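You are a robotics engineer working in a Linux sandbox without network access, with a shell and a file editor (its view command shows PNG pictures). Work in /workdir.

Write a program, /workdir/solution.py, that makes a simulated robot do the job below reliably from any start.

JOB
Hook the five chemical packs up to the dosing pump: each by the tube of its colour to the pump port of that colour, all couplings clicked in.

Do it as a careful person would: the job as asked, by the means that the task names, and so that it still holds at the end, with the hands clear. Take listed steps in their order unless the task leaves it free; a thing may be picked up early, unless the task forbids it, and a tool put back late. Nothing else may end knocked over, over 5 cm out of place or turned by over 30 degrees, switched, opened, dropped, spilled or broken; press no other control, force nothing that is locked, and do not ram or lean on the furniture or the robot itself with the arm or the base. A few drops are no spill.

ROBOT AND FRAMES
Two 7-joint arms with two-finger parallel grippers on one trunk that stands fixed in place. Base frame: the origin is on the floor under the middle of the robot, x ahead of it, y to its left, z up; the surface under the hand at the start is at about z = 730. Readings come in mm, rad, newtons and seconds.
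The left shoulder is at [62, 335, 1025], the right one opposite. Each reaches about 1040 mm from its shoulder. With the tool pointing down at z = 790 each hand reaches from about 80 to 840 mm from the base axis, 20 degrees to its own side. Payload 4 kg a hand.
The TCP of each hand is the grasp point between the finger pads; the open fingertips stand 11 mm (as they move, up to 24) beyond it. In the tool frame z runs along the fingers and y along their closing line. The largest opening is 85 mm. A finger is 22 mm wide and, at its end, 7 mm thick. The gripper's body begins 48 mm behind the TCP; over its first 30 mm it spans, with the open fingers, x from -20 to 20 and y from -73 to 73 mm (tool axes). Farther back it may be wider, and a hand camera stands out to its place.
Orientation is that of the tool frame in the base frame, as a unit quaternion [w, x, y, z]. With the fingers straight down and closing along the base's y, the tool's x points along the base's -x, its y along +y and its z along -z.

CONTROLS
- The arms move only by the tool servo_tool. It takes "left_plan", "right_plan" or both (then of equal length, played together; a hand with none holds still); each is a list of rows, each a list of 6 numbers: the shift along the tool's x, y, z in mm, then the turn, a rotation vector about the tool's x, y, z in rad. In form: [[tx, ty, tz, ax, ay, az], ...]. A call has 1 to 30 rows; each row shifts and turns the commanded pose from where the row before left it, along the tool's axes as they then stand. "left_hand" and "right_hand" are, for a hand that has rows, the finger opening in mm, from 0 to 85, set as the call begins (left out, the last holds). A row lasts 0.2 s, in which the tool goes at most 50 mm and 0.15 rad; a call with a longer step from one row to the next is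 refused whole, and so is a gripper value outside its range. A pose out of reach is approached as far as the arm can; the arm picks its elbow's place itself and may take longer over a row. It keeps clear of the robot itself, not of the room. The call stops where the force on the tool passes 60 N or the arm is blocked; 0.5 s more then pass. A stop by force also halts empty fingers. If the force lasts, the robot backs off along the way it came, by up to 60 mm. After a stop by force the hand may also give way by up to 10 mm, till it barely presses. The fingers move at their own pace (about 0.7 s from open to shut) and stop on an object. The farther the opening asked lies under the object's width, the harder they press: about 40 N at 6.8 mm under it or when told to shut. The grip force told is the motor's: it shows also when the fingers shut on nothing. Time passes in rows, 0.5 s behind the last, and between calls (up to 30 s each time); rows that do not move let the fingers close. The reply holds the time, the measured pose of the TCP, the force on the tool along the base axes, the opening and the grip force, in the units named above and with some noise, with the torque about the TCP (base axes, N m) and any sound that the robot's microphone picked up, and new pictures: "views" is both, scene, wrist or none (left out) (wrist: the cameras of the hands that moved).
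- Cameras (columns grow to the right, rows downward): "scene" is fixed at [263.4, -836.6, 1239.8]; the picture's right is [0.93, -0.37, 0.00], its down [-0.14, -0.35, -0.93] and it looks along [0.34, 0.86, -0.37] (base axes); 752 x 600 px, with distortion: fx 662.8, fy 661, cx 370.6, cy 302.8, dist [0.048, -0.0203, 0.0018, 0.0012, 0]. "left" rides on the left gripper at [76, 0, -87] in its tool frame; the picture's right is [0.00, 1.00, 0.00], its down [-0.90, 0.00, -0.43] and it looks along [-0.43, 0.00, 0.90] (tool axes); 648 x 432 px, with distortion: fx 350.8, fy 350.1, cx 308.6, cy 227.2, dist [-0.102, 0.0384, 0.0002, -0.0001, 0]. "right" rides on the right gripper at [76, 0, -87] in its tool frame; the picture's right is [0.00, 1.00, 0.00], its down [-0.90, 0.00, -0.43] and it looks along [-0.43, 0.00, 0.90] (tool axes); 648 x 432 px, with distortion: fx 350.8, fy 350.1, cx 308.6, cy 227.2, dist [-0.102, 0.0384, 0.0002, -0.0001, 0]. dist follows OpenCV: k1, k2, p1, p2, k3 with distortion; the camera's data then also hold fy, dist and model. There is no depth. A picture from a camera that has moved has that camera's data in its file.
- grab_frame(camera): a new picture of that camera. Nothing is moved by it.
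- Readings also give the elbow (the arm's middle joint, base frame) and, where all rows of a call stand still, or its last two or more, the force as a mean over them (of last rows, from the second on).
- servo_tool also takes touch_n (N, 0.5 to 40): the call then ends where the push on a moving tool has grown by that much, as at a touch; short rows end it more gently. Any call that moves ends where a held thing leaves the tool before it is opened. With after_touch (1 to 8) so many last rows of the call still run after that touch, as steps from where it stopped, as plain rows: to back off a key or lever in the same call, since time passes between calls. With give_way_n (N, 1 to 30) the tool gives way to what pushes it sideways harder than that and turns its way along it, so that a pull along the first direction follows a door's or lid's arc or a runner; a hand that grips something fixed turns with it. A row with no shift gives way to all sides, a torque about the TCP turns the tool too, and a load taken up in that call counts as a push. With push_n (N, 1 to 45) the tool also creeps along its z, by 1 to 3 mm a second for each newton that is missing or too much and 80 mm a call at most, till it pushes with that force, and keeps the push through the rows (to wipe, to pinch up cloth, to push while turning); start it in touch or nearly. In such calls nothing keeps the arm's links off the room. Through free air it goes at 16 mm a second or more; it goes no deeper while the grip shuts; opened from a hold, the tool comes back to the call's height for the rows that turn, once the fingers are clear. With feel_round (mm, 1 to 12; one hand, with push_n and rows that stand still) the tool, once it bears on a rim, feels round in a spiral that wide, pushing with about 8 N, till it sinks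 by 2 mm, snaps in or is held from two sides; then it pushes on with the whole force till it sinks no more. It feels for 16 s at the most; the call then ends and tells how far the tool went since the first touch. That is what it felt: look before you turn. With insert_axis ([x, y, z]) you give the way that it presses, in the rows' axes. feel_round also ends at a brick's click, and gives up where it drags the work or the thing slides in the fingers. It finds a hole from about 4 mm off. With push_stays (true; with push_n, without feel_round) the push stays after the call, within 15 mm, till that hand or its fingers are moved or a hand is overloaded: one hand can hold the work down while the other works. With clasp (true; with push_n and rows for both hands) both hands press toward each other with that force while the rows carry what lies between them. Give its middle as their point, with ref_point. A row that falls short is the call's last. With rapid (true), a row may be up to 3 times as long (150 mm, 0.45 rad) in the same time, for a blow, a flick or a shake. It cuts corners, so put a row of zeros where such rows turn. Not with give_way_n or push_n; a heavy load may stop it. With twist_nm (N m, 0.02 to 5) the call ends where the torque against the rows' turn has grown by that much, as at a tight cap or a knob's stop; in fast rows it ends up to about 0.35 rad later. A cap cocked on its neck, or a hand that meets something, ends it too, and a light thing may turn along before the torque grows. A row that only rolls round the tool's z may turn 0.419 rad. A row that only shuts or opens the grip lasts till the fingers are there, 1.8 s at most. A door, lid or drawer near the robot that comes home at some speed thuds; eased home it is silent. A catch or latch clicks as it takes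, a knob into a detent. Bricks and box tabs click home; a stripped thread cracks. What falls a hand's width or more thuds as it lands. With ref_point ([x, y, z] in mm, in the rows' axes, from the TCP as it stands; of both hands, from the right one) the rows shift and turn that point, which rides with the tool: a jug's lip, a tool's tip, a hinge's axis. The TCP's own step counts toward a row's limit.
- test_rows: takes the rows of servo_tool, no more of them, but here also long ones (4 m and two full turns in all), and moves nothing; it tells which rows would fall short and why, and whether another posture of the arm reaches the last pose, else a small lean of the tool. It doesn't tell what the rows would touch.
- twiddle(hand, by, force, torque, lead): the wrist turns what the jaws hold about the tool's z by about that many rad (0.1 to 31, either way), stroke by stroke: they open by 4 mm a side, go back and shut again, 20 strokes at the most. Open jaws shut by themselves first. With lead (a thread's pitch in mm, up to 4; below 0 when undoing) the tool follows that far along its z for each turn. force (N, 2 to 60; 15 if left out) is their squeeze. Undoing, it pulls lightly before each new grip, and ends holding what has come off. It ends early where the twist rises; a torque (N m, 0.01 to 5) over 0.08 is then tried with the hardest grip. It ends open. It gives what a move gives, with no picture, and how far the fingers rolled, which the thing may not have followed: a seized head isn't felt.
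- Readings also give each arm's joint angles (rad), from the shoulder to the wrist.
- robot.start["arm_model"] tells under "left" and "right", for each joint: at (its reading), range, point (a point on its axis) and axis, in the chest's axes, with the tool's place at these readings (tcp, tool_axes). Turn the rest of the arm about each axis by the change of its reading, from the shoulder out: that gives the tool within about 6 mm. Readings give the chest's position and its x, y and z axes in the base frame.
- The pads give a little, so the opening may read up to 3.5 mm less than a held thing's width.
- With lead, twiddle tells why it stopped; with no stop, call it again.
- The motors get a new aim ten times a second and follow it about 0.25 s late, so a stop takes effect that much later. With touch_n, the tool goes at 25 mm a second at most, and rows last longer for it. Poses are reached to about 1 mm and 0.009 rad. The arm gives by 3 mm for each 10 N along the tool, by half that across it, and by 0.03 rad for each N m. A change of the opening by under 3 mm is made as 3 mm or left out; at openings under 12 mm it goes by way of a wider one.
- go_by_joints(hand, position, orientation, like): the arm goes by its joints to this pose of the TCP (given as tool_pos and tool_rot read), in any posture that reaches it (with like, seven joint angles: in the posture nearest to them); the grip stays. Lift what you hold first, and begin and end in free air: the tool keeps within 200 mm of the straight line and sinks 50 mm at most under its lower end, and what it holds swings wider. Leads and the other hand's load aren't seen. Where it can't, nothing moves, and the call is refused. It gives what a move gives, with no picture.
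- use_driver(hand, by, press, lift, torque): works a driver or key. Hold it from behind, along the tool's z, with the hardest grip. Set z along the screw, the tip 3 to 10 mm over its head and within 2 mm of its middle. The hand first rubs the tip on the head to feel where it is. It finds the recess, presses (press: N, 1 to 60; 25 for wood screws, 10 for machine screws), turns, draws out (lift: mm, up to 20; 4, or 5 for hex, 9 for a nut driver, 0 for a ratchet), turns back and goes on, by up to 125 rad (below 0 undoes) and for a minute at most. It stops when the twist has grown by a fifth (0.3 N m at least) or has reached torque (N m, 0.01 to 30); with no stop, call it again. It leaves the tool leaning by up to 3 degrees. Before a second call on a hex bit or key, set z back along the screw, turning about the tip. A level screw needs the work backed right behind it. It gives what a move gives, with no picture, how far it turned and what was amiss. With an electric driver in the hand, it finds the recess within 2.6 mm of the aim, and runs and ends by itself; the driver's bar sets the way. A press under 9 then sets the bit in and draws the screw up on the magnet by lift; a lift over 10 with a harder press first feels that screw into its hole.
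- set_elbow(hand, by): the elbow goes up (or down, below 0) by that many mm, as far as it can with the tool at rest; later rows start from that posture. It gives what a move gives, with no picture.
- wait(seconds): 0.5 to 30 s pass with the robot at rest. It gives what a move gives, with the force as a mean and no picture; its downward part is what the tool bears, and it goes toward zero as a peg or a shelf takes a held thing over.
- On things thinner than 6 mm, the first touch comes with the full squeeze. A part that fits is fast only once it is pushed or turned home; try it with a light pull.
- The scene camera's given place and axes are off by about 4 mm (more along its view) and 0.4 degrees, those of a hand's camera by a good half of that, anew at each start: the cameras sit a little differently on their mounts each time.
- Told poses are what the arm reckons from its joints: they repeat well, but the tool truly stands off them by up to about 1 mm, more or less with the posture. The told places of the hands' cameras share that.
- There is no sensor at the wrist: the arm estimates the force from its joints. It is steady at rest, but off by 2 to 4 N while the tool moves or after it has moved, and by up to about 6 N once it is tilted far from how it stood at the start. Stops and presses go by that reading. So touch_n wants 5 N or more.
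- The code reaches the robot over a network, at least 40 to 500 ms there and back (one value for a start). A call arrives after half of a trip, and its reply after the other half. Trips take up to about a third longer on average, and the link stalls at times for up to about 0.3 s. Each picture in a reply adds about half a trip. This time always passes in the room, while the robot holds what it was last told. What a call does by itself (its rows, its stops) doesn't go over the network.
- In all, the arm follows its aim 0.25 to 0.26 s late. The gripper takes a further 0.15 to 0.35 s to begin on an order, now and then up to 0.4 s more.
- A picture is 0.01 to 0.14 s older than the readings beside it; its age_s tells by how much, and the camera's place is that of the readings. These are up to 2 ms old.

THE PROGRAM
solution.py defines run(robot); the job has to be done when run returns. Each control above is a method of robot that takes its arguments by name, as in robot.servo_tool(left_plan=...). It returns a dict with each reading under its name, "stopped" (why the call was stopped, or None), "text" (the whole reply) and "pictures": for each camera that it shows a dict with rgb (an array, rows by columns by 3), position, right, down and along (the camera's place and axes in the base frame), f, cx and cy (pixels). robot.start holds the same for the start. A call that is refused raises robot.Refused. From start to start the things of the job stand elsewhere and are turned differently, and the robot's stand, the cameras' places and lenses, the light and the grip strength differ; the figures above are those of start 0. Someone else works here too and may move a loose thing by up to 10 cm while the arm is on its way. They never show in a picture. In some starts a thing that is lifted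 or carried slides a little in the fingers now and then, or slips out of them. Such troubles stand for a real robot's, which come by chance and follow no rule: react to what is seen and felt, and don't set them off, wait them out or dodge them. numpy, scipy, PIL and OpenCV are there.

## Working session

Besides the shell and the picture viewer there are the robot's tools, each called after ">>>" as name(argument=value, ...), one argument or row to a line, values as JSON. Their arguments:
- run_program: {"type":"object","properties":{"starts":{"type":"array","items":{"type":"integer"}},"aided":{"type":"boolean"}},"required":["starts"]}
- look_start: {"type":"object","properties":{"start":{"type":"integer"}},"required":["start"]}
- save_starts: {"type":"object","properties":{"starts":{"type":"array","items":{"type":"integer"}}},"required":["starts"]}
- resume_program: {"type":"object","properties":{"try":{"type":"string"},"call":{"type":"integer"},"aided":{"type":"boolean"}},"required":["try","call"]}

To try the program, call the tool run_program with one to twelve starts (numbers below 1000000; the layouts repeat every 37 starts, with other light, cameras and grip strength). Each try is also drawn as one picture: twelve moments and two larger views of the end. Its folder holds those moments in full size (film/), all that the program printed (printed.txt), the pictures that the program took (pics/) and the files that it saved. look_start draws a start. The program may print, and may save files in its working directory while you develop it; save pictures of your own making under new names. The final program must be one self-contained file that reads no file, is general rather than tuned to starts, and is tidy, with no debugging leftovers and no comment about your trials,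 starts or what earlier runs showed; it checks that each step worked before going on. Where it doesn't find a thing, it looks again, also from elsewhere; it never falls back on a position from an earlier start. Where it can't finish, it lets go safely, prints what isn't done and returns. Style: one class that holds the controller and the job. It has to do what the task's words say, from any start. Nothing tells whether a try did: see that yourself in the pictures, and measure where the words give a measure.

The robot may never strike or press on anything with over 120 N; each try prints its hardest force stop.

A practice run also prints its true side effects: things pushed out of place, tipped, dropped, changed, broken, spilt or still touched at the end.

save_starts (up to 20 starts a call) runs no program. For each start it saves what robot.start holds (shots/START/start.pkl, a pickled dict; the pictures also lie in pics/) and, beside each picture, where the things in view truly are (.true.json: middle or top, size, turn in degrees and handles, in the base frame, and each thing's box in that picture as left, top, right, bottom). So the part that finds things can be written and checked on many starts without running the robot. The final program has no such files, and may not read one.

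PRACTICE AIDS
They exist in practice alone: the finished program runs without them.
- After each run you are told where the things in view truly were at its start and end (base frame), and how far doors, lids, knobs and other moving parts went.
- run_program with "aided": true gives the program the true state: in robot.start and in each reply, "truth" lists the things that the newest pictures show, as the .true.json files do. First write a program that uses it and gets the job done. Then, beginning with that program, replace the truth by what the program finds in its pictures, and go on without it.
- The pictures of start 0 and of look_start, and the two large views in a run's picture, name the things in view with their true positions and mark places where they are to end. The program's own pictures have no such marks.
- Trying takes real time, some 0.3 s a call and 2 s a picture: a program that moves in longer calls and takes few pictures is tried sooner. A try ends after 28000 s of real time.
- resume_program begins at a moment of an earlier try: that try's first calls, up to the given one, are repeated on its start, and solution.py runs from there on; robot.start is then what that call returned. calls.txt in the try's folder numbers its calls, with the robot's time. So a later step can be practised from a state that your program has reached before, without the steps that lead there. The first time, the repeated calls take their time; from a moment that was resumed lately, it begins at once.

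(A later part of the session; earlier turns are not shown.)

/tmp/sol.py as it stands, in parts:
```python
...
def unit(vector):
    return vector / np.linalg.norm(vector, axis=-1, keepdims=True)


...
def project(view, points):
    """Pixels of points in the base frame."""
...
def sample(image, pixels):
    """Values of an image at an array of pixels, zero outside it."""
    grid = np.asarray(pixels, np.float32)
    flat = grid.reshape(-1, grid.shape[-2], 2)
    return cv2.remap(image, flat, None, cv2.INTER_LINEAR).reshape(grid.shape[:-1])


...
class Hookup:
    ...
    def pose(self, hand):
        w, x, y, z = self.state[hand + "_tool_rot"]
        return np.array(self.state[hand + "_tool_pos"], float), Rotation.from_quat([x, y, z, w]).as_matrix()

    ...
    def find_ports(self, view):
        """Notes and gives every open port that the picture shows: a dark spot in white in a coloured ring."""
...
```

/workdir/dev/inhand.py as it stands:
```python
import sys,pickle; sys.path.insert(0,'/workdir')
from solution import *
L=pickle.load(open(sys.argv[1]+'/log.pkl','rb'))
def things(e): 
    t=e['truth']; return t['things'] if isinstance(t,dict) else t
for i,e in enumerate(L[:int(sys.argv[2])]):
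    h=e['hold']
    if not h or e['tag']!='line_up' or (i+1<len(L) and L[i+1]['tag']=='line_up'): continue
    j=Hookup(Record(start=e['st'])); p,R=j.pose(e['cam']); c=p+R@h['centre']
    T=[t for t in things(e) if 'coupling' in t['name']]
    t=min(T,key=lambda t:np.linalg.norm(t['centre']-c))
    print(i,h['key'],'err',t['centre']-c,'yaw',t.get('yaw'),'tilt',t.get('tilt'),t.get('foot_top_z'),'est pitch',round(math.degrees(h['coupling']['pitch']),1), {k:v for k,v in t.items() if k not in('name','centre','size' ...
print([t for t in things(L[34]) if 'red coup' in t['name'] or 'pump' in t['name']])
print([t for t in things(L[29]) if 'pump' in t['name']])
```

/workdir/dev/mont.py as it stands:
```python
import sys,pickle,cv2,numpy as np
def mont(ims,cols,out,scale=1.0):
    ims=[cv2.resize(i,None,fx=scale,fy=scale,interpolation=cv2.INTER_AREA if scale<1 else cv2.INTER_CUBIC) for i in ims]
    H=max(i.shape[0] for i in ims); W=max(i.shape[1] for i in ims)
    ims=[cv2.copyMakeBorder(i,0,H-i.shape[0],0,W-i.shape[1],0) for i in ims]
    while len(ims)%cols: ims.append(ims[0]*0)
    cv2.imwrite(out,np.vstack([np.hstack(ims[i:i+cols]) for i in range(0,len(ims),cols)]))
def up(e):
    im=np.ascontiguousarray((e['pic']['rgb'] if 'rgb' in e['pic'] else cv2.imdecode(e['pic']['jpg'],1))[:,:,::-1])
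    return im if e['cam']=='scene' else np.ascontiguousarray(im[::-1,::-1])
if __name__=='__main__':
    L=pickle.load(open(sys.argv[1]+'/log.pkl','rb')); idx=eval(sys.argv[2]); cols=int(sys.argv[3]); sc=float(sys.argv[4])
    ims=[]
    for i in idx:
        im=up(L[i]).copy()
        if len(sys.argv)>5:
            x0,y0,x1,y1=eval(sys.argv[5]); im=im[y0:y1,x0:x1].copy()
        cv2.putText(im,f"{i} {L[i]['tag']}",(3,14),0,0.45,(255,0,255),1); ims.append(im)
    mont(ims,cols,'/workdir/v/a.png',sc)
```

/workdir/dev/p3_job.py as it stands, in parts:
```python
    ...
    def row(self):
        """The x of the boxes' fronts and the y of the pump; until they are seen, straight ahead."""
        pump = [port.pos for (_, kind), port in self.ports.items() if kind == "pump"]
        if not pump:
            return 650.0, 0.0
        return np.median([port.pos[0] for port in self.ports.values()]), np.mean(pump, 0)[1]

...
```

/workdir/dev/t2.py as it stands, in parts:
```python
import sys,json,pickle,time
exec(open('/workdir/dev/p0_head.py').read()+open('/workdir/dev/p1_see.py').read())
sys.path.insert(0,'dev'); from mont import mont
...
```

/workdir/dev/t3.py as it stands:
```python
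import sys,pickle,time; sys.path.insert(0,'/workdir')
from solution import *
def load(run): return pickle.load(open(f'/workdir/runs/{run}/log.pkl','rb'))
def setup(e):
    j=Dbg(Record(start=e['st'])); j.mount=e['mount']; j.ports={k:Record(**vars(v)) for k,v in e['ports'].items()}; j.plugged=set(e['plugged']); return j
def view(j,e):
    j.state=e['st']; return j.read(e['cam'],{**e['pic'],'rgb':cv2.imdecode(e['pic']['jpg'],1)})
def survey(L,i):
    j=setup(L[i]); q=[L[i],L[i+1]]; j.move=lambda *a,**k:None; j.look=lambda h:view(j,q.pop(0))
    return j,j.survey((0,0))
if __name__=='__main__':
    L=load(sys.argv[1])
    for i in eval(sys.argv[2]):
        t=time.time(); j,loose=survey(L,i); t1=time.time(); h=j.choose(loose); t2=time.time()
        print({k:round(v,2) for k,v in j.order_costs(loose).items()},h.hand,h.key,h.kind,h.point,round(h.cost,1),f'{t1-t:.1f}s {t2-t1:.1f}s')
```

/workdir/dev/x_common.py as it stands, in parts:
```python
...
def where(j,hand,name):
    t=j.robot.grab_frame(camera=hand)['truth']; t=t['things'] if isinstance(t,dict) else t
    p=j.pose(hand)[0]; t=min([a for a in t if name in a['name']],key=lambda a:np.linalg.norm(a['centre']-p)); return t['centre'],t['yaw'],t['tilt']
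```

```bash
cd /workdir && cat > dev/tr.sh <<'E'
#!/bin/bash
# compact trace
grep -v -e ' loose ' -e 're-posed' runs/$1/trace.txt | sed -E 's/ +/ /g; s/real [0-9]+s//; s/\[ /[/g; s/ \]/]/g; s/stopped in row [0-9]+ \([a-z]+ hand\)://; s/; the commanded pose[^F]*//; s/[\x27(),]//g' | awk '/ADV/{printf "\n%s",$0;next}{sub(/^\[[0-9]+s p[0-9]+\]/,"");printf " |%s",$0}' | sed -E 's/ \| hole True [^|]*//g; s/ \| held (w[0-9.]+) lean ([0-9.-]+) pitch ([0-9.-]+)[^|]*/ \1 p\3 /g; s/ pre \[[^]]*\]//g; s/(cost [0-9.]+) \[[^]]*\]/\1/g; s/Trying again/FAIL/g; s/ F \[[^]]*\]//g; s/ short//g; s/([0-9]{2,3})\.[0-9]?([] ])/\1\2/g; s/ \| +/|/g'
echo
E
chmod +x dev/tr.sh; dev/tr.sh 015_start5 | cut -c1-260; dev/tr.sh 015_start0 | cut -c1-260
```

```text
|mount left [-1.1 2.3 1.1] [-0.1 -1.2 -1.6] 10|mount right [3.1 0.1 -5.] [5. -1. 0.1] 10
[67s p12] ADV right blue pack tilted [536 77 737] cost 0.0 |take tilted d1 t24 yaw8 o28 cost 0.0|between 0.58 0.0 w14 p0.2|PUSH 0 0 28 True snap end [6.4 3.2 -1.2]
[109s p19] ADV left blue pump tilted [516 80 737] cost 0.3 |take tilted d1 t24 yaw77 o28 cost 0.3|between 0.37 0.01 w14 p-1.7|PUSH 0 0 28 True snap end [13 -3.6 -0.1]
[150s p26] ADV right green pump tilted [581 245 737] cost 0.0 |take tilted d1 t24 yaw9 o28 cost 0.0|between 0.44 0.0 w14 p0.7|PUSH 0 0 28 True snap end [0.2 -0.3 -0.5]
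[188s p33] ADV left red pack tilted [629 -18 737] cost 0.1 |take tube d0 t0 yaw-5 o19 cost 4.9|between 0.5 0.0 w4.8 p4.0 
[216s p37] ADV left red pack tilted [603 63 737] cost 0.0 |take tilted d1 t24 yaw9 o28 cost 0.0|between 0.49 0.0 w14 p1.8|PUSH 0 0 28 True snap end [1.9 -1.3 -0.5]
[251s p44] ADV left red pump tilted [588 50 737] cost 0.2 |take tilted d1 t24 yaw-58 o28 cost 0.2|between 0.71 0.0 w14 p1.5|PUSH 0 0 28 True snap end [-0.1 -2.3 -0.3]
[288s p51] ADV right yellow pack tilted [529 -262 737] cost 2.0 |take tilted d0 t24 yaw9 o28 cost 2.0|between 0.65 0.0 w14 p2.0 
[315s p56] ADV left yellow pack tilted [573 -73 737] cost 0.0 |take tilted d1 t24 yaw11 o28 cost 0.1|between 0.61 0.0 w14 p1.0|PUSH 0 0 28 True snap end [2.4 -1.8 0.1]
[352s p63] ADV right yellow pump comb [444 -157 737] cost 3.7 |comb yaw90 cost 3.8|servo right None thud w 85 [514 -282 1049]
[387s p66] ADV right yellow pump tilted [500 -134 737] cost 0.3 |take tilted d1 t24 yaw-74 o28 cost 0.3|between 0.49 0.0 w14 p-4.3|PUSH 0 0 28 True snap end [1. -0.6 -1.2]
[424s p73] ADV right purple pack tilted [618 -189 737] cost 3.2 |take tilted d1 t24 yaw20 o20 cost 3.3|between 0.39 0.0 w14 p1.6|PUSH 0 0 28 True snap end [1.7 -0.5 -1.1]
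[458s p80] ADV left green pack comb [485 61 737] cost 3.0 |comb yaw72 cost 3.0
[482s p83] ADV left green pack tilted [510 105 738] cost 0.2 |take tilted d1 t24 yaw69 o28 cost 0.2|between 0.22 0.01 w14 p0.8|PUSH 0 0 28 True snap end [2.6 -1.7 0.3]
[516s p90] ADV right purple pump tube [663 -152 738] cost 4.5 |take tube d0 t0 yaw3 o19 cost 4.7|between 0.17 0.0 w4.8 p2.5 
[541s p94] ADV right purple pump tube [665 -105 737] cost 5.2 |take tube d0 t0 yaw6 o19 cost 5.1|between 0.65 0.0 w4.5 p0.7 
[565s p98] ADV right purple pump comb [520 -48 737] cost 3.2 |comb yaw66 cost 2.9
[590s p101] ADV right purple pump tube [535 -58 737] cost 4.5 |take upright d0 t0 yaw59 o28 cost 12|between 0.3 0.44 |FAIL: another tube is between the fingers
[612s p105] ADV right purple pump tube [536 -58 737] cost 4.5  |FAIL: the coupling is not where it was
[622s p108] ADV right purple pump comb [536 -59 737] cost 5.5  |FAIL: the coupling is not where it was
[631s p111] ADV right purple pump tube [535 -56 737] cost 6.9  |FAIL: the coupling is not where it was
[642s p114] ADV right purple pump comb [535 -59 737] cost 8.0  |FAIL: the coupling is not where it was
[652s p117] ADV right purple pump tube [536 -58 737] cost 9.5  |FAIL: the coupling is not where it was
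[660s p120] ADV right purple pump comb [536 -59 737] cost 10  |FAIL: the coupling is not where it was
[671s p123] ADV right purple pump tube [538 -61 737] cost 12 |take tube d0 t0 yaw63 o19 cost 11|between 0.38 0.0 w4.5 p-0.5 
[698s p127] ADV right purple pump tilted [589 -141 737] cost 0.1 |take tilted d1 t24 yaw34 o28 cost 0.1|between 0.45 0.0 w14 p-6.1|PUSH 0 0 28 True snap end [1.3 -0.8 -0.6]|END 10 
|mount left [-3.6 0.3 0.9] [0.1 0.4 2.4] 9|mount right [-3. 1. -0.6] [0.9 2.6 -1.9] 10
[75s p12] ADV right purple pack tilted [665 -170 737] cost 1.2 |take tilted d1 t24 yaw3 o28 cost 0.0|between 0.56 0.0 w14 p6.9|PUSH 0 0 28 True snap end [11 -3.9 -0.4]
[114s p19] ADV right purple pump tilted [629 -138 737] cost 0.3 |take tilted d1 t24 yaw77 o28 cost 0.3|between 0.59 0.0 w14 p-2.8|PUSH 0 0 28 True snap end [2.1 -0.4 -0.]
[153s p26] ADV right green pump tilted [650 252 737] cost 0.1 |take tilted d1 t24 yaw35 o28 cost 0.1|between 0.52 0.0 w14 p2.0|PUSH 0 0 28 True snap end [-0.4 0.5 0.2]
[194s p33] ADV right blue pack tilted [616 97 737] cost 0.1 |take tilted d1 t24 yaw31 o28 cost 0.1|between 0.61 0.0 w14 p2.8|PUSH 0 0 28 True snap end [-0.3 0.1 -0.5]
[232s p40] ADV right blue pump tilted [581 110 737] cost 0.2 |take tilted d1 t24 yaw69 o28 cost 0.4 |FAIL: the fingers do not hold what they should
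[266s p44] ADV left blue pump comb [581 102 737] cost 3.2 |comb yaw79 cost 3.2
[292s p47] ADV left green pack tilted [563 153 737] cost 0.3 |take tilted d1 t24 yaw78 o28 cost 0.3|between 0.59 0.0 w14 p-1.6|PUSH 0 0 28 True snap end [1.1 -0.8 0.]
[331s p54] ADV left red pack tilted [636 22 737] cost 0.6 |take tilted d1 t24 yaw34 o28 cost 0.1|between 0.7 0.0 w14 p-9.9|PUSH 0 0 28 True snap end [1.4 -0.3 0.6]
[372s p62] ADV left blue pump comb [578 141 737] cost 3.5 |comb yaw69 cost 3.4
[399s p65] ADV right blue pump tube [592 153 737] cost 4.8 |take tube d0 t0 yaw84 o19 cost 4.6|between 0.77 0.0 w4.1 p1.0|servo right None thud w 85 [541 -293 1050]
[432s p69] ADV left red pump comb [419 275 737] cost 2.7 |comb yaw-32 cost 2.7
[455s p72] ADV right blue pump tilted [651 21 737] cost 4.4 |take tilted d1 t24 yaw36 o28 cost 0.1|between 0.67 0.0 w16 p-9.6|PUSH 0 0 28 True snap end [2.9 1.7 -1.2]
[502s p82] ADV left red pump upright [419 275 737] cost 3.1 |take upright d0 t0 yaw-32 o28 cost 3.1|between 0.95 0.0 w15 p-1.2 
[532s p86] ADV left red pump comb [484 319 737] cost 2.9 |comb yaw-70 cost 2.8
[556s p89] ADV left red pump upright [484 320 737] cost 3.2 |take upright d0 t0 yaw-69 o28 cost 3.2|between 0.97 0.0 w16 p-0.1 
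[585s p93] ADV left red pump comb [514 351 737] cost 2.9 |comb yaw-74 cost 2.9
[607s p96] ADV left red pump upright [514 351 737] cost 3.3 |take upright d0 t0 yaw-73 o28 cost 3.3|between 0.93 0.0 w16 p-0.0 
[639s p100] ADV left red pump tilted [553 362 737] cost 0.3 |take tilted d1 t24 yaw96 o28 cost 0.3|between 0.77 0.0 w16 p-4.2|PUSH 0 0 28 True snap end [0.5 -0.8 -1.2]
[684s p109] ADV right yellow pack comb [623 -323 737] cost 5.7 |take tilted d0 t24 yaw-51 o20 cost 2.9|touch 6.0 [-0.1 1.4 4.1]|between 0.79 0.03 w15 p1.8|touch 6.0 [-2.5 0.4 5.5]
[713s p114] ADV left yellow pack tube [606 -183 738] cost 5.4  |FAIL: the coupling is not where it was
[727s p119] ADV right yellow pack comb [605 -188 737] cost 5.3  |FAIL: the coupling is not where it was
[737s p122] ADV right yellow pump tilted [615 -221 738] cost 1.3 |comb yaw0 cost 3.7|touch 6.0 [0. -0.1 4.6] |FAIL: something is under the fingers
[755s p126] ADV left yellow pack tilted [607 -189 738] cost 6.0  |FAIL: the coupling is out of reach
[771s p131] ADV right yellow pump tilted [575 -333 737] cost 0.1 |take tilted d1 t24 yaw-22 o28 cost 0.1|between 0.81 0.0 w14 p3.6|PUSH 0 0 28 True snap end [-0.2 0.7 -0.6]
[806s p138] ADV right yellow pack comb [596 -231 737] cost 5.1 |comb yaw-79 cost 5.0
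[832s p141] ADV left yellow pack tube [621 -253 737] cost 6.0 |take tube d0 t0 yaw-59 o19 cost 5.9|between 0.55 0.0 w4.8 p-0.1|touch 6.0 [6.5 -1.1 10]|servo left None pop w 16 [475 -3.4 890]
[862s p145] ADV right blue pump tube [599 59 737] cost 4.4 |take tilted d1 t24 yaw40 o28 cost 0.1|between 0.63 0.0 w14 p-8.9|PUSH 0 0 28 False end [36 3.4 -0.2]| PUSH 0 2 35 False end [13 1.4 -0.7]| PUSH 0 -2.5 35 False end [3.4 0.4 -2.6]| PUSH 0 4 35 False en
[979s p167] ADV left blue pump tilted [627 5.6 737] cost 2.2 |take tilted d1 t24 yaw12 o28 cost 0.0|between 0.64 0.0 w14 p-7.4|PUSH 0 0 28 True snap end [-0.1 -0.7 0.] |Not done: the yellow tube is not plugged into the pack.|END 9 
```

```bash
cd /workdir && cat > dev/top.py <<'E'
# top-down mosaics of survey pairs: top.py run "[first index of pairs]" cols scale
import sys; sys.path.insert(0,'/workdir/dev')
from t3 import *; from mont import mont
L=load(sys.argv[1]); ims=[]
gx,gy=np.mgrid[0:400:1.5,0:960:1.5]
for i in eval(sys.argv[2]):
    j=setup(L[i]); f,m=setup(L[11]).row(); G=np.dstack([f+25-gx,m+500-gy,gx*0+735]); out=None
    for e in (L[i],L[i+1]):
        v=view(j,e); px=project(v,G).astype(np.float32); im=cv2.remap(cv2.imdecode(e['pic']['jpg'],1)[:,:,::-1].copy(),px,None,cv2.INTER_LINEAR)
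        w=-unit(G-v.pos)[...,2]*(0.3+sample(v.clear,px))
        if out is None: out,W=im,w
        else: out=np.where((w>W)[...,None],im,out)
    out=np.ascontiguousarray(out); cv2.putText(out,f"p{i+2} {L[i]['st']['time_s']:.0f}s",(3,260),0,0.5,(255,0,255),2); ims.append(out)
mont(ims,int(sys.argv[3]),'/workdir/v/a.png',float(sys.argv[4]))
E
python3 dev/top.py 015_start0 "[10,24,38,45,60,63,67,84,107,112,136,143]" 3 0.8
```

```text
(no output)
```

View /workdir/v/a.png

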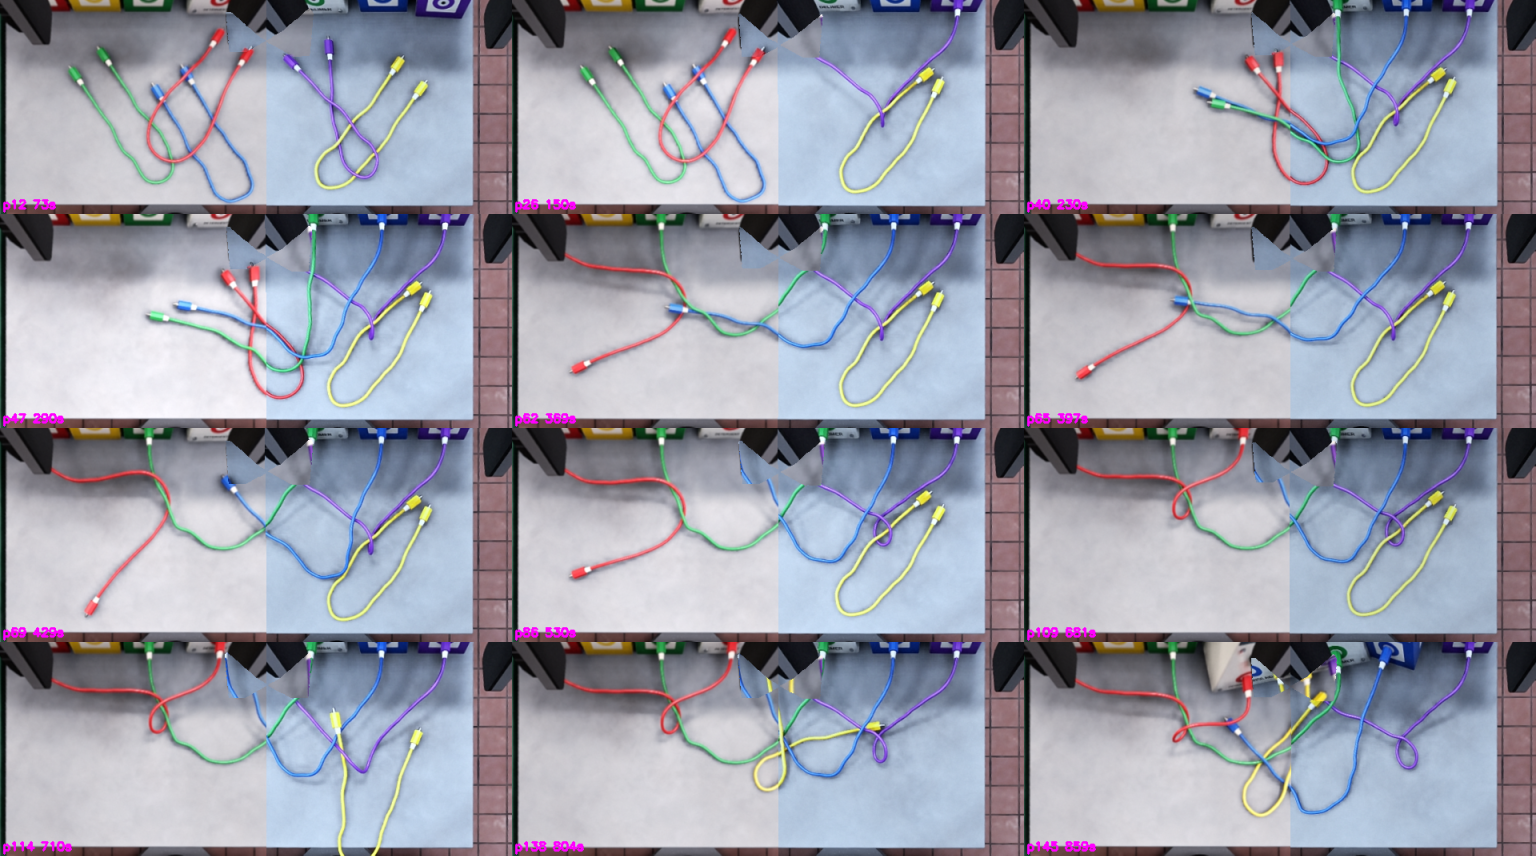

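```bash
cd /workdir && sed -i 's/; s\/ \\| +\/|\/g/; s\/ \\| +\/|\/g; s\/\\|between [0-9.]+ 0.0[0-9]*\/\/g; s\/ t(24|0) yaw\/ y\/g; s\/ADV \/\/; s\/True snap end.*\\]$\/ok\/; s\/cost \/c\/g; s\/ 73[78]\\]\/]\/; s\/right\/R\/; s\/left\/L\//' dev/tr.sh; dev/tr.sh 015_start4 | cut -c1-250 | head -32;  dev/tr.sh 015_start3 | cut -c1-250 | head -24
```

```text
|mount L [-0.9 -1.3 -3.1] [-1.8 0.6 0.6] 9|mount R [1.4 -1.6 2.9] [-0.6 -0.4 0.5] 10
[80s p12] L red pack tilted [650 -94] c0.0 |take tilted d1 y-12 o28 c0.0 w14 p2.4|PUSH 0 0 28 ok
[125s p19] R red pump tilted [607 -81] c0.2 |take tilted d1 y-57 o28 c0.2 w15 p2.7|PUSH 0 0 28 ok
[175s p26] R yellow pack comb [557 -249] c5.1 |comb yaw13 c5.0
[205s p29] R blue pack tilted [673 73] c0.0 |take tilted d1 y-13 o28 c0.0 w14 p2.0|PUSH 0 0 28 ok
[253s p36] R yellow pack comb [610 -216] c4.8 |comb yaw17 c5.0
[285s p39] R yellow pump tilted [634 -329] c0.0 |take tilted d1 y-5 o28 c0.0 w14 p2.2|PUSH 0 0 28 ok
[330s p46] L yellow pack tube [677 -206] c6.0 |take tube d0 y-23 o19 c6.2 w4.8 p1.3 
[366s p50] L yellow pack tilted [586 105] c0.2 |take tilted d1 y61 o28 c0.2 w14 p1.9|PUSH 0 0 28 ok
[410s p57] R purple pack tube [683 -275] c5.4 |take tube d0 y-51 o19 c5.2|touch 6.0 [0.5 -0.4 5.] |FAIL: something is under the fingers
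[438s p60] L green pump tilted [657 200] c2.6 |take tilted d0 y-29 o28 c3.4 w14 p1.2 
[471s p65] R purple pack tube [683 -275] c8.0 |take tube d0 y-50 o19 c7.9 |FAIL: the fingers do not hold what they should
[501s p68] R green pump tilted [612 159] c0.1 |take tilted d1 y-25 o28 c0.1 w14 p1.7|PUSH 0 0 28 ok
[549s p75] L green pack tilted [601 74] c0.2 |take tilted d1 y66 o28 c0.2 w14 p0.4|PUSH 0 0 28 ok
[598s p84] R blue pump tube [725 63] c9.7 |take tube d0 y31 o19 c12 |FAIL: the fingers do not hold what they should
[636s p89] R purple pack tube [672 -300] c11 |take tube d0 y-64 o19 c11|touch 6.0 [0.5 0.7 5.] |FAIL: something is under the fingers
[662s p92] R blue pump tube [726 56] c17 |take tube d0 y33 o19 c13|between 0.24 0.13 w6.0 p1.0|servo right None pop w 6.0 [507 27 790]|touch 6.0 [13 -11 22]|servo right None None w 16 [513 23 889]
[700s p96] R red pump tube [620 -58] c11 |take tube d0 y-47 o19 c6.9 w4.8 p4.1 
[739s p100] R red pump tube [644 33] c5.2 |take tube d0 y-6 o15 c4.9 w4.8 p5.2|touch 6.0 [-0.2 -0.9 5.2]
[776s p104] R red pump tilted [614 -12] c0.0 |take tilted d1 y-8 o28 c0.0 w15 p4.5|PUSH 0 0 28 False end [35 5. -0.2]| PUSH 0 2 35 False end [34 3.2 0.2]| PUSH 0 -2.5 35 False end [30 5.2 -0.8]| PUSH 0 4 35 False end [39 0.2 4.1]|servo right None Non
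[900s p120] R red pump tilted [550 115] c3.7 |take tilted d1 y29 o20 c2.4 w15 p-0.8|touch 6.0 [-0.3 -0.7 0.5] |FAIL: the port is not to be seen
[952s p129] R purple pack tilted [645 -308] c0.2 |take tilted d1 y-70 o28 c0.2|servo right None None w 27 [635 -280 796]|servo right None None w 27 [637 -287 781]|touch 6.0 [-3.5 9.8 24] |FAIL: something is under the fingers
[979s p133] R red pump tilted [516 128] c0.3 |take tilted d1 y74 o28 c0.3 w15 p15 |FAIL: the port is not to be seen
[1037s p142] R purple pack tilted [646 -308] c2.7 |take tube d0 y-52 o19 c8.5 w4.0 p-0.2 
[1077s p146] R purple pack tilted [637 -352] c0.0 |take tilted d1 y8 o28 c0.0 w14 p1.8|PUSH 0 0 28 ok
[1120s p153] R purple pump tilted [647 -295] c2.6 |take tilted d1 y32 o28 c2.6 w14 p1.7|PUSH 0 0 28 False end [28 0.9 -0.3]| PUSH 0 2 35 ok
[1184s p162] R red pump tilted [517 122] c4.8 |take tilted d1 y64 o28 c2.7 w15 p-0.2|PUSH 0 0 28 ok
[1238s p170] R blue pump upright [639 9.8] c3.1 |take upright d0 y-5 o28 c3.0 w15 p-14|servo right None pop thud w 84 [539 -362 1052]|servo right None None w 84 [480 -463 1046]|servo right None None w 84 [429 -384 1047]|servo right None None w 84 [47
|mount L [-2.4 0.3 -3.] [-1.2 1.4 -0.2] 9|mount R [0.2 -0.1 0.3] [-0.4 0.3 0.3] 10
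[76s p12] R purple pack tilted [584 -181] c0.1 |take tilted d1 y-16 o28 c0.1 w14 p0.4|PUSH 0 0 28 ok
[117s p19] R purple pump tilted [603 -119] c0.2 |take tilted d1 y43 o28 c0.2 w14 p0.8|PUSH 0 0 28 False end [14 3.7 -2.8]| PUSH 0 2 35 False end [5.3 0.6 -9.3]| PUSH 0 -2.5 35 False end [4.8 0.6 -2.3]| PUSH 0 4 35 False end [5.2 0.3 4.3]|touch 6.0 [-
[225s p34] R purple pump tilted [589 -74] c0.2 |take tilted d1 y51 o28 c0.2 w14 p8.4|PUSH 0 0 28 ok
[269s p41] L red pack tilted [609 39] c0.1 |take tilted d1 y-27 o28 c0.1 w14 p2.1|PUSH 0 0 28 ok
[325s p51] R blue pack tilted [535 78] c0.1 |take tilted d1 y-20 o28 c0.1 w14 p-0.5|servo right None thud w 14 [609 -212 843]| PUSH 0 0 28 ok
[368s p58] R blue pump tilted [549 136] c1.9 |take tilted d1 y75 o24 c3.1|touch 6.0 [0.3 -0.9 4.8] |FAIL: the fingers do not hold what they should
[400s p62] R blue pump tilted [552 139] c3.0 |take tilted d1 y80 o24 c3.1|between 0.52 0.16 |FAIL: another tube is between the fingers
[432s p67] L blue pump comb [551 138] c3.1 |comb yaw68 c4.0
[464s p70] R blue pump tilted [562 81] c0.2 |take tilted d1 y72 o28 c0.2 w14 p1.0|PUSH 0 0 28 ok
[508s p77] L green pump tilted [603 242] c0.1 |take tilted d1 y-22 o28 c0.1 w14 p1.8|PUSH 0 0 28 ok
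[557s p86] L green pack tilted [630 107] c3.8 |take tilted d1 y35 o24 c3.0 w14 p5.2|PUSH 0 0 28 ok
[596s p93] L red pump tube [658 56] c4.6 |take tube d0 y-48 o19 c4.4 w4.8 p2.0|servo left None thud w 16 [545 50 895]
[627s p97] L red pump tilted [606 41] c0.2 |take tilted d1 y-58 o28 c0.2 w14 p3.3|hole False [0. 0. 0.] [710 54 775] -0.7|servo left None None w 14 [655 54 794]|servo left None None w 14 [661 55 788]|PUSH 0 0 28 False end [-20 -6.3 -10]|hole False [0
[719s p110] L red pump tilted [571 -3.1] c0.2 |take tilted d1 y-65 o28 c0.2 w14 p2.8|hole False [0. 0. 0.] [710 54 775] 1.3|servo left None None w 14 [654 52 793]|servo left None None w 14 [657 51 790]|PUSH 0 0 28 False end [-19 -3.2 -8.6]|hole False
[812s p123] L red pump tilted [584 53] c2.7 |take tilted d1 y-55 o28 c2.7 w14 p3.3|hole False [0. 0. 0.] [710 53 775] -0.2|servo left None None w 14 [654 53 795]|servo left None None w 14 [657 53 790]|PUSH 0 0 28 False end [-18 -2. -7.9]|hole False [
[904s p136] L red pump tilted [587 11] c2.7 |take upR d0 y-58 o28 c3.2 w14 p0.0|touch 6.0 [-0.7 0.5 0.7]
[937s p140] L red pump tilted [611 100] c0.1 |take tilted d1 y-39 o28 c0.1|between 0.52 0.39 |FAIL: another tube is between the fingers
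[962s p145] R yellow pack tilted [599 -295] c2.1 |take tilted d0 y-12 o28 c2.1 w14 p2.1 
[996s p150] L red pump tilted [611 100] c2.6 |take tilted d1 y-39 o28 c2.6|between 0.55 0.37 |FAIL: another tube is between the fingers
[1022s p155] R yellow pump tube [645 -329] c5.3 |take tube d0 y-22 o19 c5.5 w5.2 p4.3 
[1055s p159] L yellow pack comb [545 -76 739] c2.9 |comb yaw84 c5.4
[1084s p162] L red pump upR [612 101] c3.1 |take upright d0 y-38 o28 c3.1 w14 p0.3 
[1114s p166] L red pump upR [604 55] c3.7 |take upright d0 y-50 o28 c3.2 w14 p0.1|touch 6.0 [-0.1 -0.1 0.9]
```

```bash
cd /workdir && python3 dev/top.py 015_start4 "[10,17,24,27,34,37,55,82,90]" 3 0.8; cp v/a.png v/b.png; python3 dev/mont.py runs/015_start3 "[21,22,23,25,27,29,100,101,102,103]" 5 0.9 "(170,20,510,300)"
```

```text
(no output)
```

View /workdir/v/b.png

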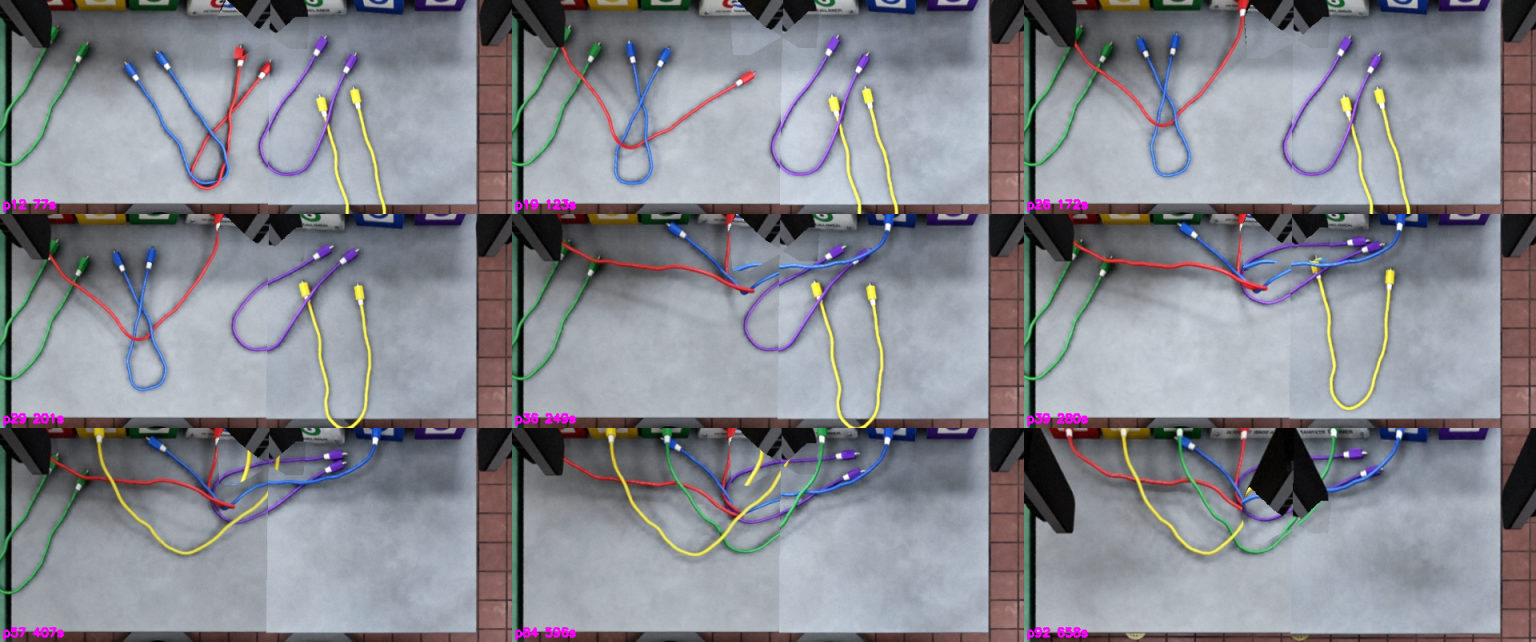

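View /workdir/v/a.png

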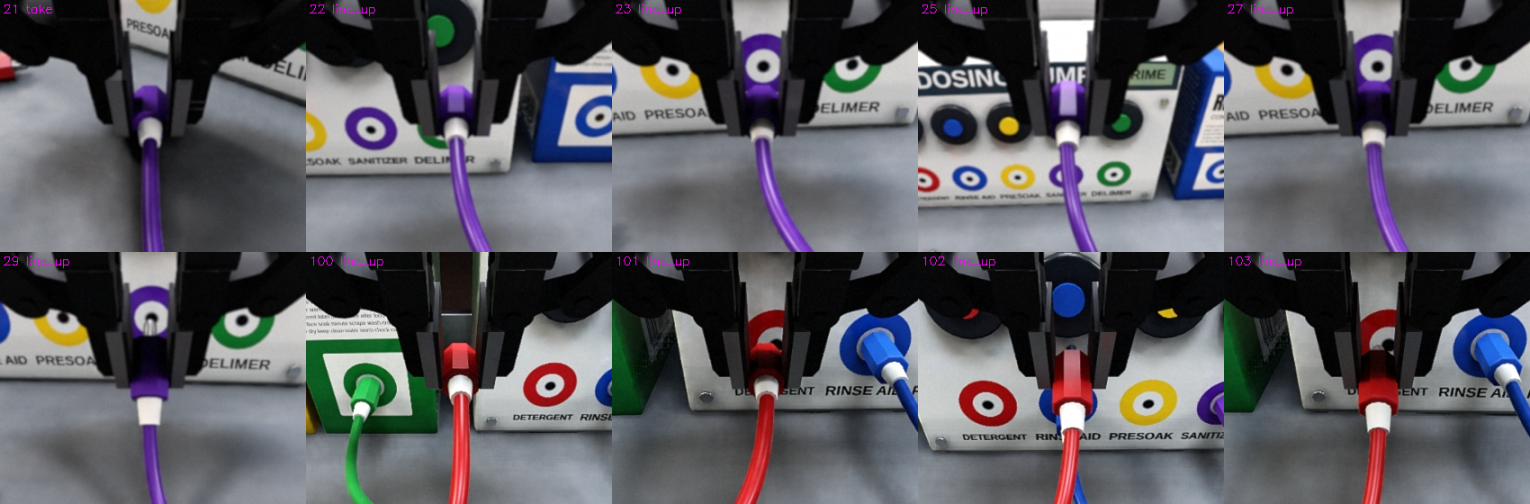

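```bash
cd /workdir && sed -i '/^print(\[t for/d' dev/inhand.py && for s in 0 1 2 3 5; do python3 dev/inhand.py runs/015_start$s 95 | sed -E "s/[(),'{}]//g; s/ +/ /g; s/\[7[0-9. ]*\] est pitch/p/" | awk '{printf "%s; ",$0}' | sed -E 's/(red|blue|green|yellow|purple) (pack|pump) err //g; s/yaw -?[0-9.]+ //g'; echo; done
python3 - <<'E'
import sys; sys.path.insert(0,'/workdir/dev')
from t3 import *
L=load('015_start3')
for i in (99,100,101):
    e=L[i]; j=setup(e); print(i,e['ports']['red','pump'],e['pic']['age_s'],e['st']['left_tool_pos'],e['pic']['position']); v=view(j,e); print({k:p for k,p in j.find_ports(v).items()})
E
```

```text
16 [-0.3 -0.1 0.3] tilt 88 p 6.9 ; 23 [ 0.8 -0.5 -0.4] tilt 93 p -2.8 ; 30 [ 0.5 -0.1 -1.4] tilt 88 p 2.0 ; 37 [ 1.1 0.3 -0.5] tilt 87 p 2.8 ; 51 [-0.6 0.5 0.5] tilt 92 p -1.6 ; 59 [-1.4 0.4 -0.7] tilt 91 p -9.9 ; 79 [-0.3 -0. 1.3] tilt 90 p -9.6 ; 
16 [-0.6 -0.1 0. ] tilt 88 p 1.8 ; 23 [0.7 0.2 0.4] tilt 90 p 0.5 ; 30 [-0.9 0.5 0.4] tilt 90 p -4.8 ; 37 [-1.1 -0.6 -0. ] tilt 89 p 0.8 ; 44 [ 0.3 -0.6 0. ] tilt 91 p -1.7 ; 51 [-2.8 -0.2 0.4] tilt 88 p 2.2 ; 61 [-4. 0.5 0.3] tilt 88 p -9.4 ; 78 [-3.2 0.1 1. ] tilt 88 p -1.8 ; 
16 [-1.4 -0.2 0.5] tilt 88 p 1.7 ; 23 [ 0.5 -0.2 -0.4] tilt 89 p 0.9 ; 30 [ 0.1 0.8 -0.1] tilt 89 p 1.3 ; 41 [-0.4 -0. 0. ] tilt 88 p -3.3 ; 48 [-0.5 0.2 -0. ] tilt 87 p 2.3 ; 58 [-0.5 -0.1 -0.3] tilt 89 p 1.2 ; 65 [-1.7 1.1 0.4] tilt 88 p -12.8 ; 72 [-0.1 0.2 1.6] tilt 87 p -5.6 ; 83 [-0.4 -0.1 -0.4] tilt 89 p 0.7 ; 90 [-0.9 0.2 0.2] tilt 90 p -4.2 ; 
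16 [0.9 1. 0.2] tilt 90 p 0.4 ; 31 [-8.8 1.4 2.6] tilt 132 p 0.8 ; 38 [-1.2 0.4 0.3] tilt 90 p 8.4 ; 48 [-2.5 0. -0.2] tilt 88 p 2.1 ; 55 [1.6 0.5 0.8] tilt 90 p -0.5 ; 74 [-0.7 0.6 -0.5] tilt 89 p 1.0 ; 83 [-2.2 -0.7 1.1] tilt 89 p 1.8 ; 90 [-2.8 -0.3 1.8] tilt 83 p 5.2 ; 
16 [ 2.1 0.1 -0.5] tilt 89 p 0.2 ; 23 [-2.6 0. 0.1] tilt 89 p -1.7 ; 30 [ 3. -0.2 -1.3] tilt 89 p 0.7 ; 41 [1.2 0.3 0.5] tilt 88 p 1.8 ; 48 [ 3.3 1.1 -1.1] tilt 88 p 1.5 ; 60 [0.2 0.8 0.5] tilt 86 p 1.0 ; 70 [1.3 0.5 0.6] tilt 92 p -4.3 ; 77 [ 2.2 -0.6 0.2] tilt 89 p 1.6 ; 87 [-1.3 0.1 -0.3] tilt 89 p 0.8 ; 
99 namespace(pos=array([689.3,  49.2, 775. ]), yaw=np.float64(0.0031557547777499835), distance=np.float64(271.2518653546057)) 0.088 [598.5, 50.9, 758.1] [543.4 142.3 798.9]
{}
100 namespace(pos=array([689.3,  49.2, 775. ]), yaw=np.float64(0.0031557547777499835), distance=np.float64(271.2518653546057)) 0.102 [616.1, 109.6, 845.1] [512.8 109.3 892.8]
{('red', 'pump'): array([689.,  49., 775.]), ('yellow', 'pack'): array([688.2, 266.7, 775. ]), ('yellow', 'pump'): array([689.1, -51.2, 775. ])}
101 namespace(pos=array([710.9,  54.9, 775. ]), yaw=np.float64(-0.012418009066071382), distance=inf) 0.099 [648.8, 55.0, 797.7] [545.5  56.8 844.4]
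{}
```

```bash
cd /workdir; ls; ls dev; wc -l dev/p*.py; cat dev/mk.sh; nproc; free -g
```

```text
__pycache__
dev
pics
runs
shots
solution.py
start0
v
base.py
cam.py
cs.py
e1.py
e2.py
e3.py
e4.py
e5.py
e6.py
e7.py
e8.py
inhand.py
kin.py
mk.sh
mont.py
p0_head.py
p1_see.py
p2_move.py
p3_job.py
p9_debug.py
t1.py
t2.py
t3.py
top.py
tr.sh
x1.py
x_common.py
  205 dev/p0_head.py
  256 dev/p1_see.py
   78 dev/p2_move.py
  420 dev/p3_job.py
   57 dev/p9_debug.py
 1016 total
#!/bin/bash
cd /workdir
cat dev/p0_head.py > /tmp/sol.py; echo >> /tmp/sol.py; cat dev/p1_see.py dev/p2_move.py dev/p3_job.py >> /tmp/sol.py
if [ "$1" = final ]; then cp /tmp/sol.py solution.py; else cat /tmp/sol.py dev/p9_debug.py > solution.py; fi
python3 -m py_compile solution.py && wc -l solution.py
2
               total        used        free      shared  buff/cache   available
Mem:               3           0           3           0           0           3
Swap:              0           0           0
```

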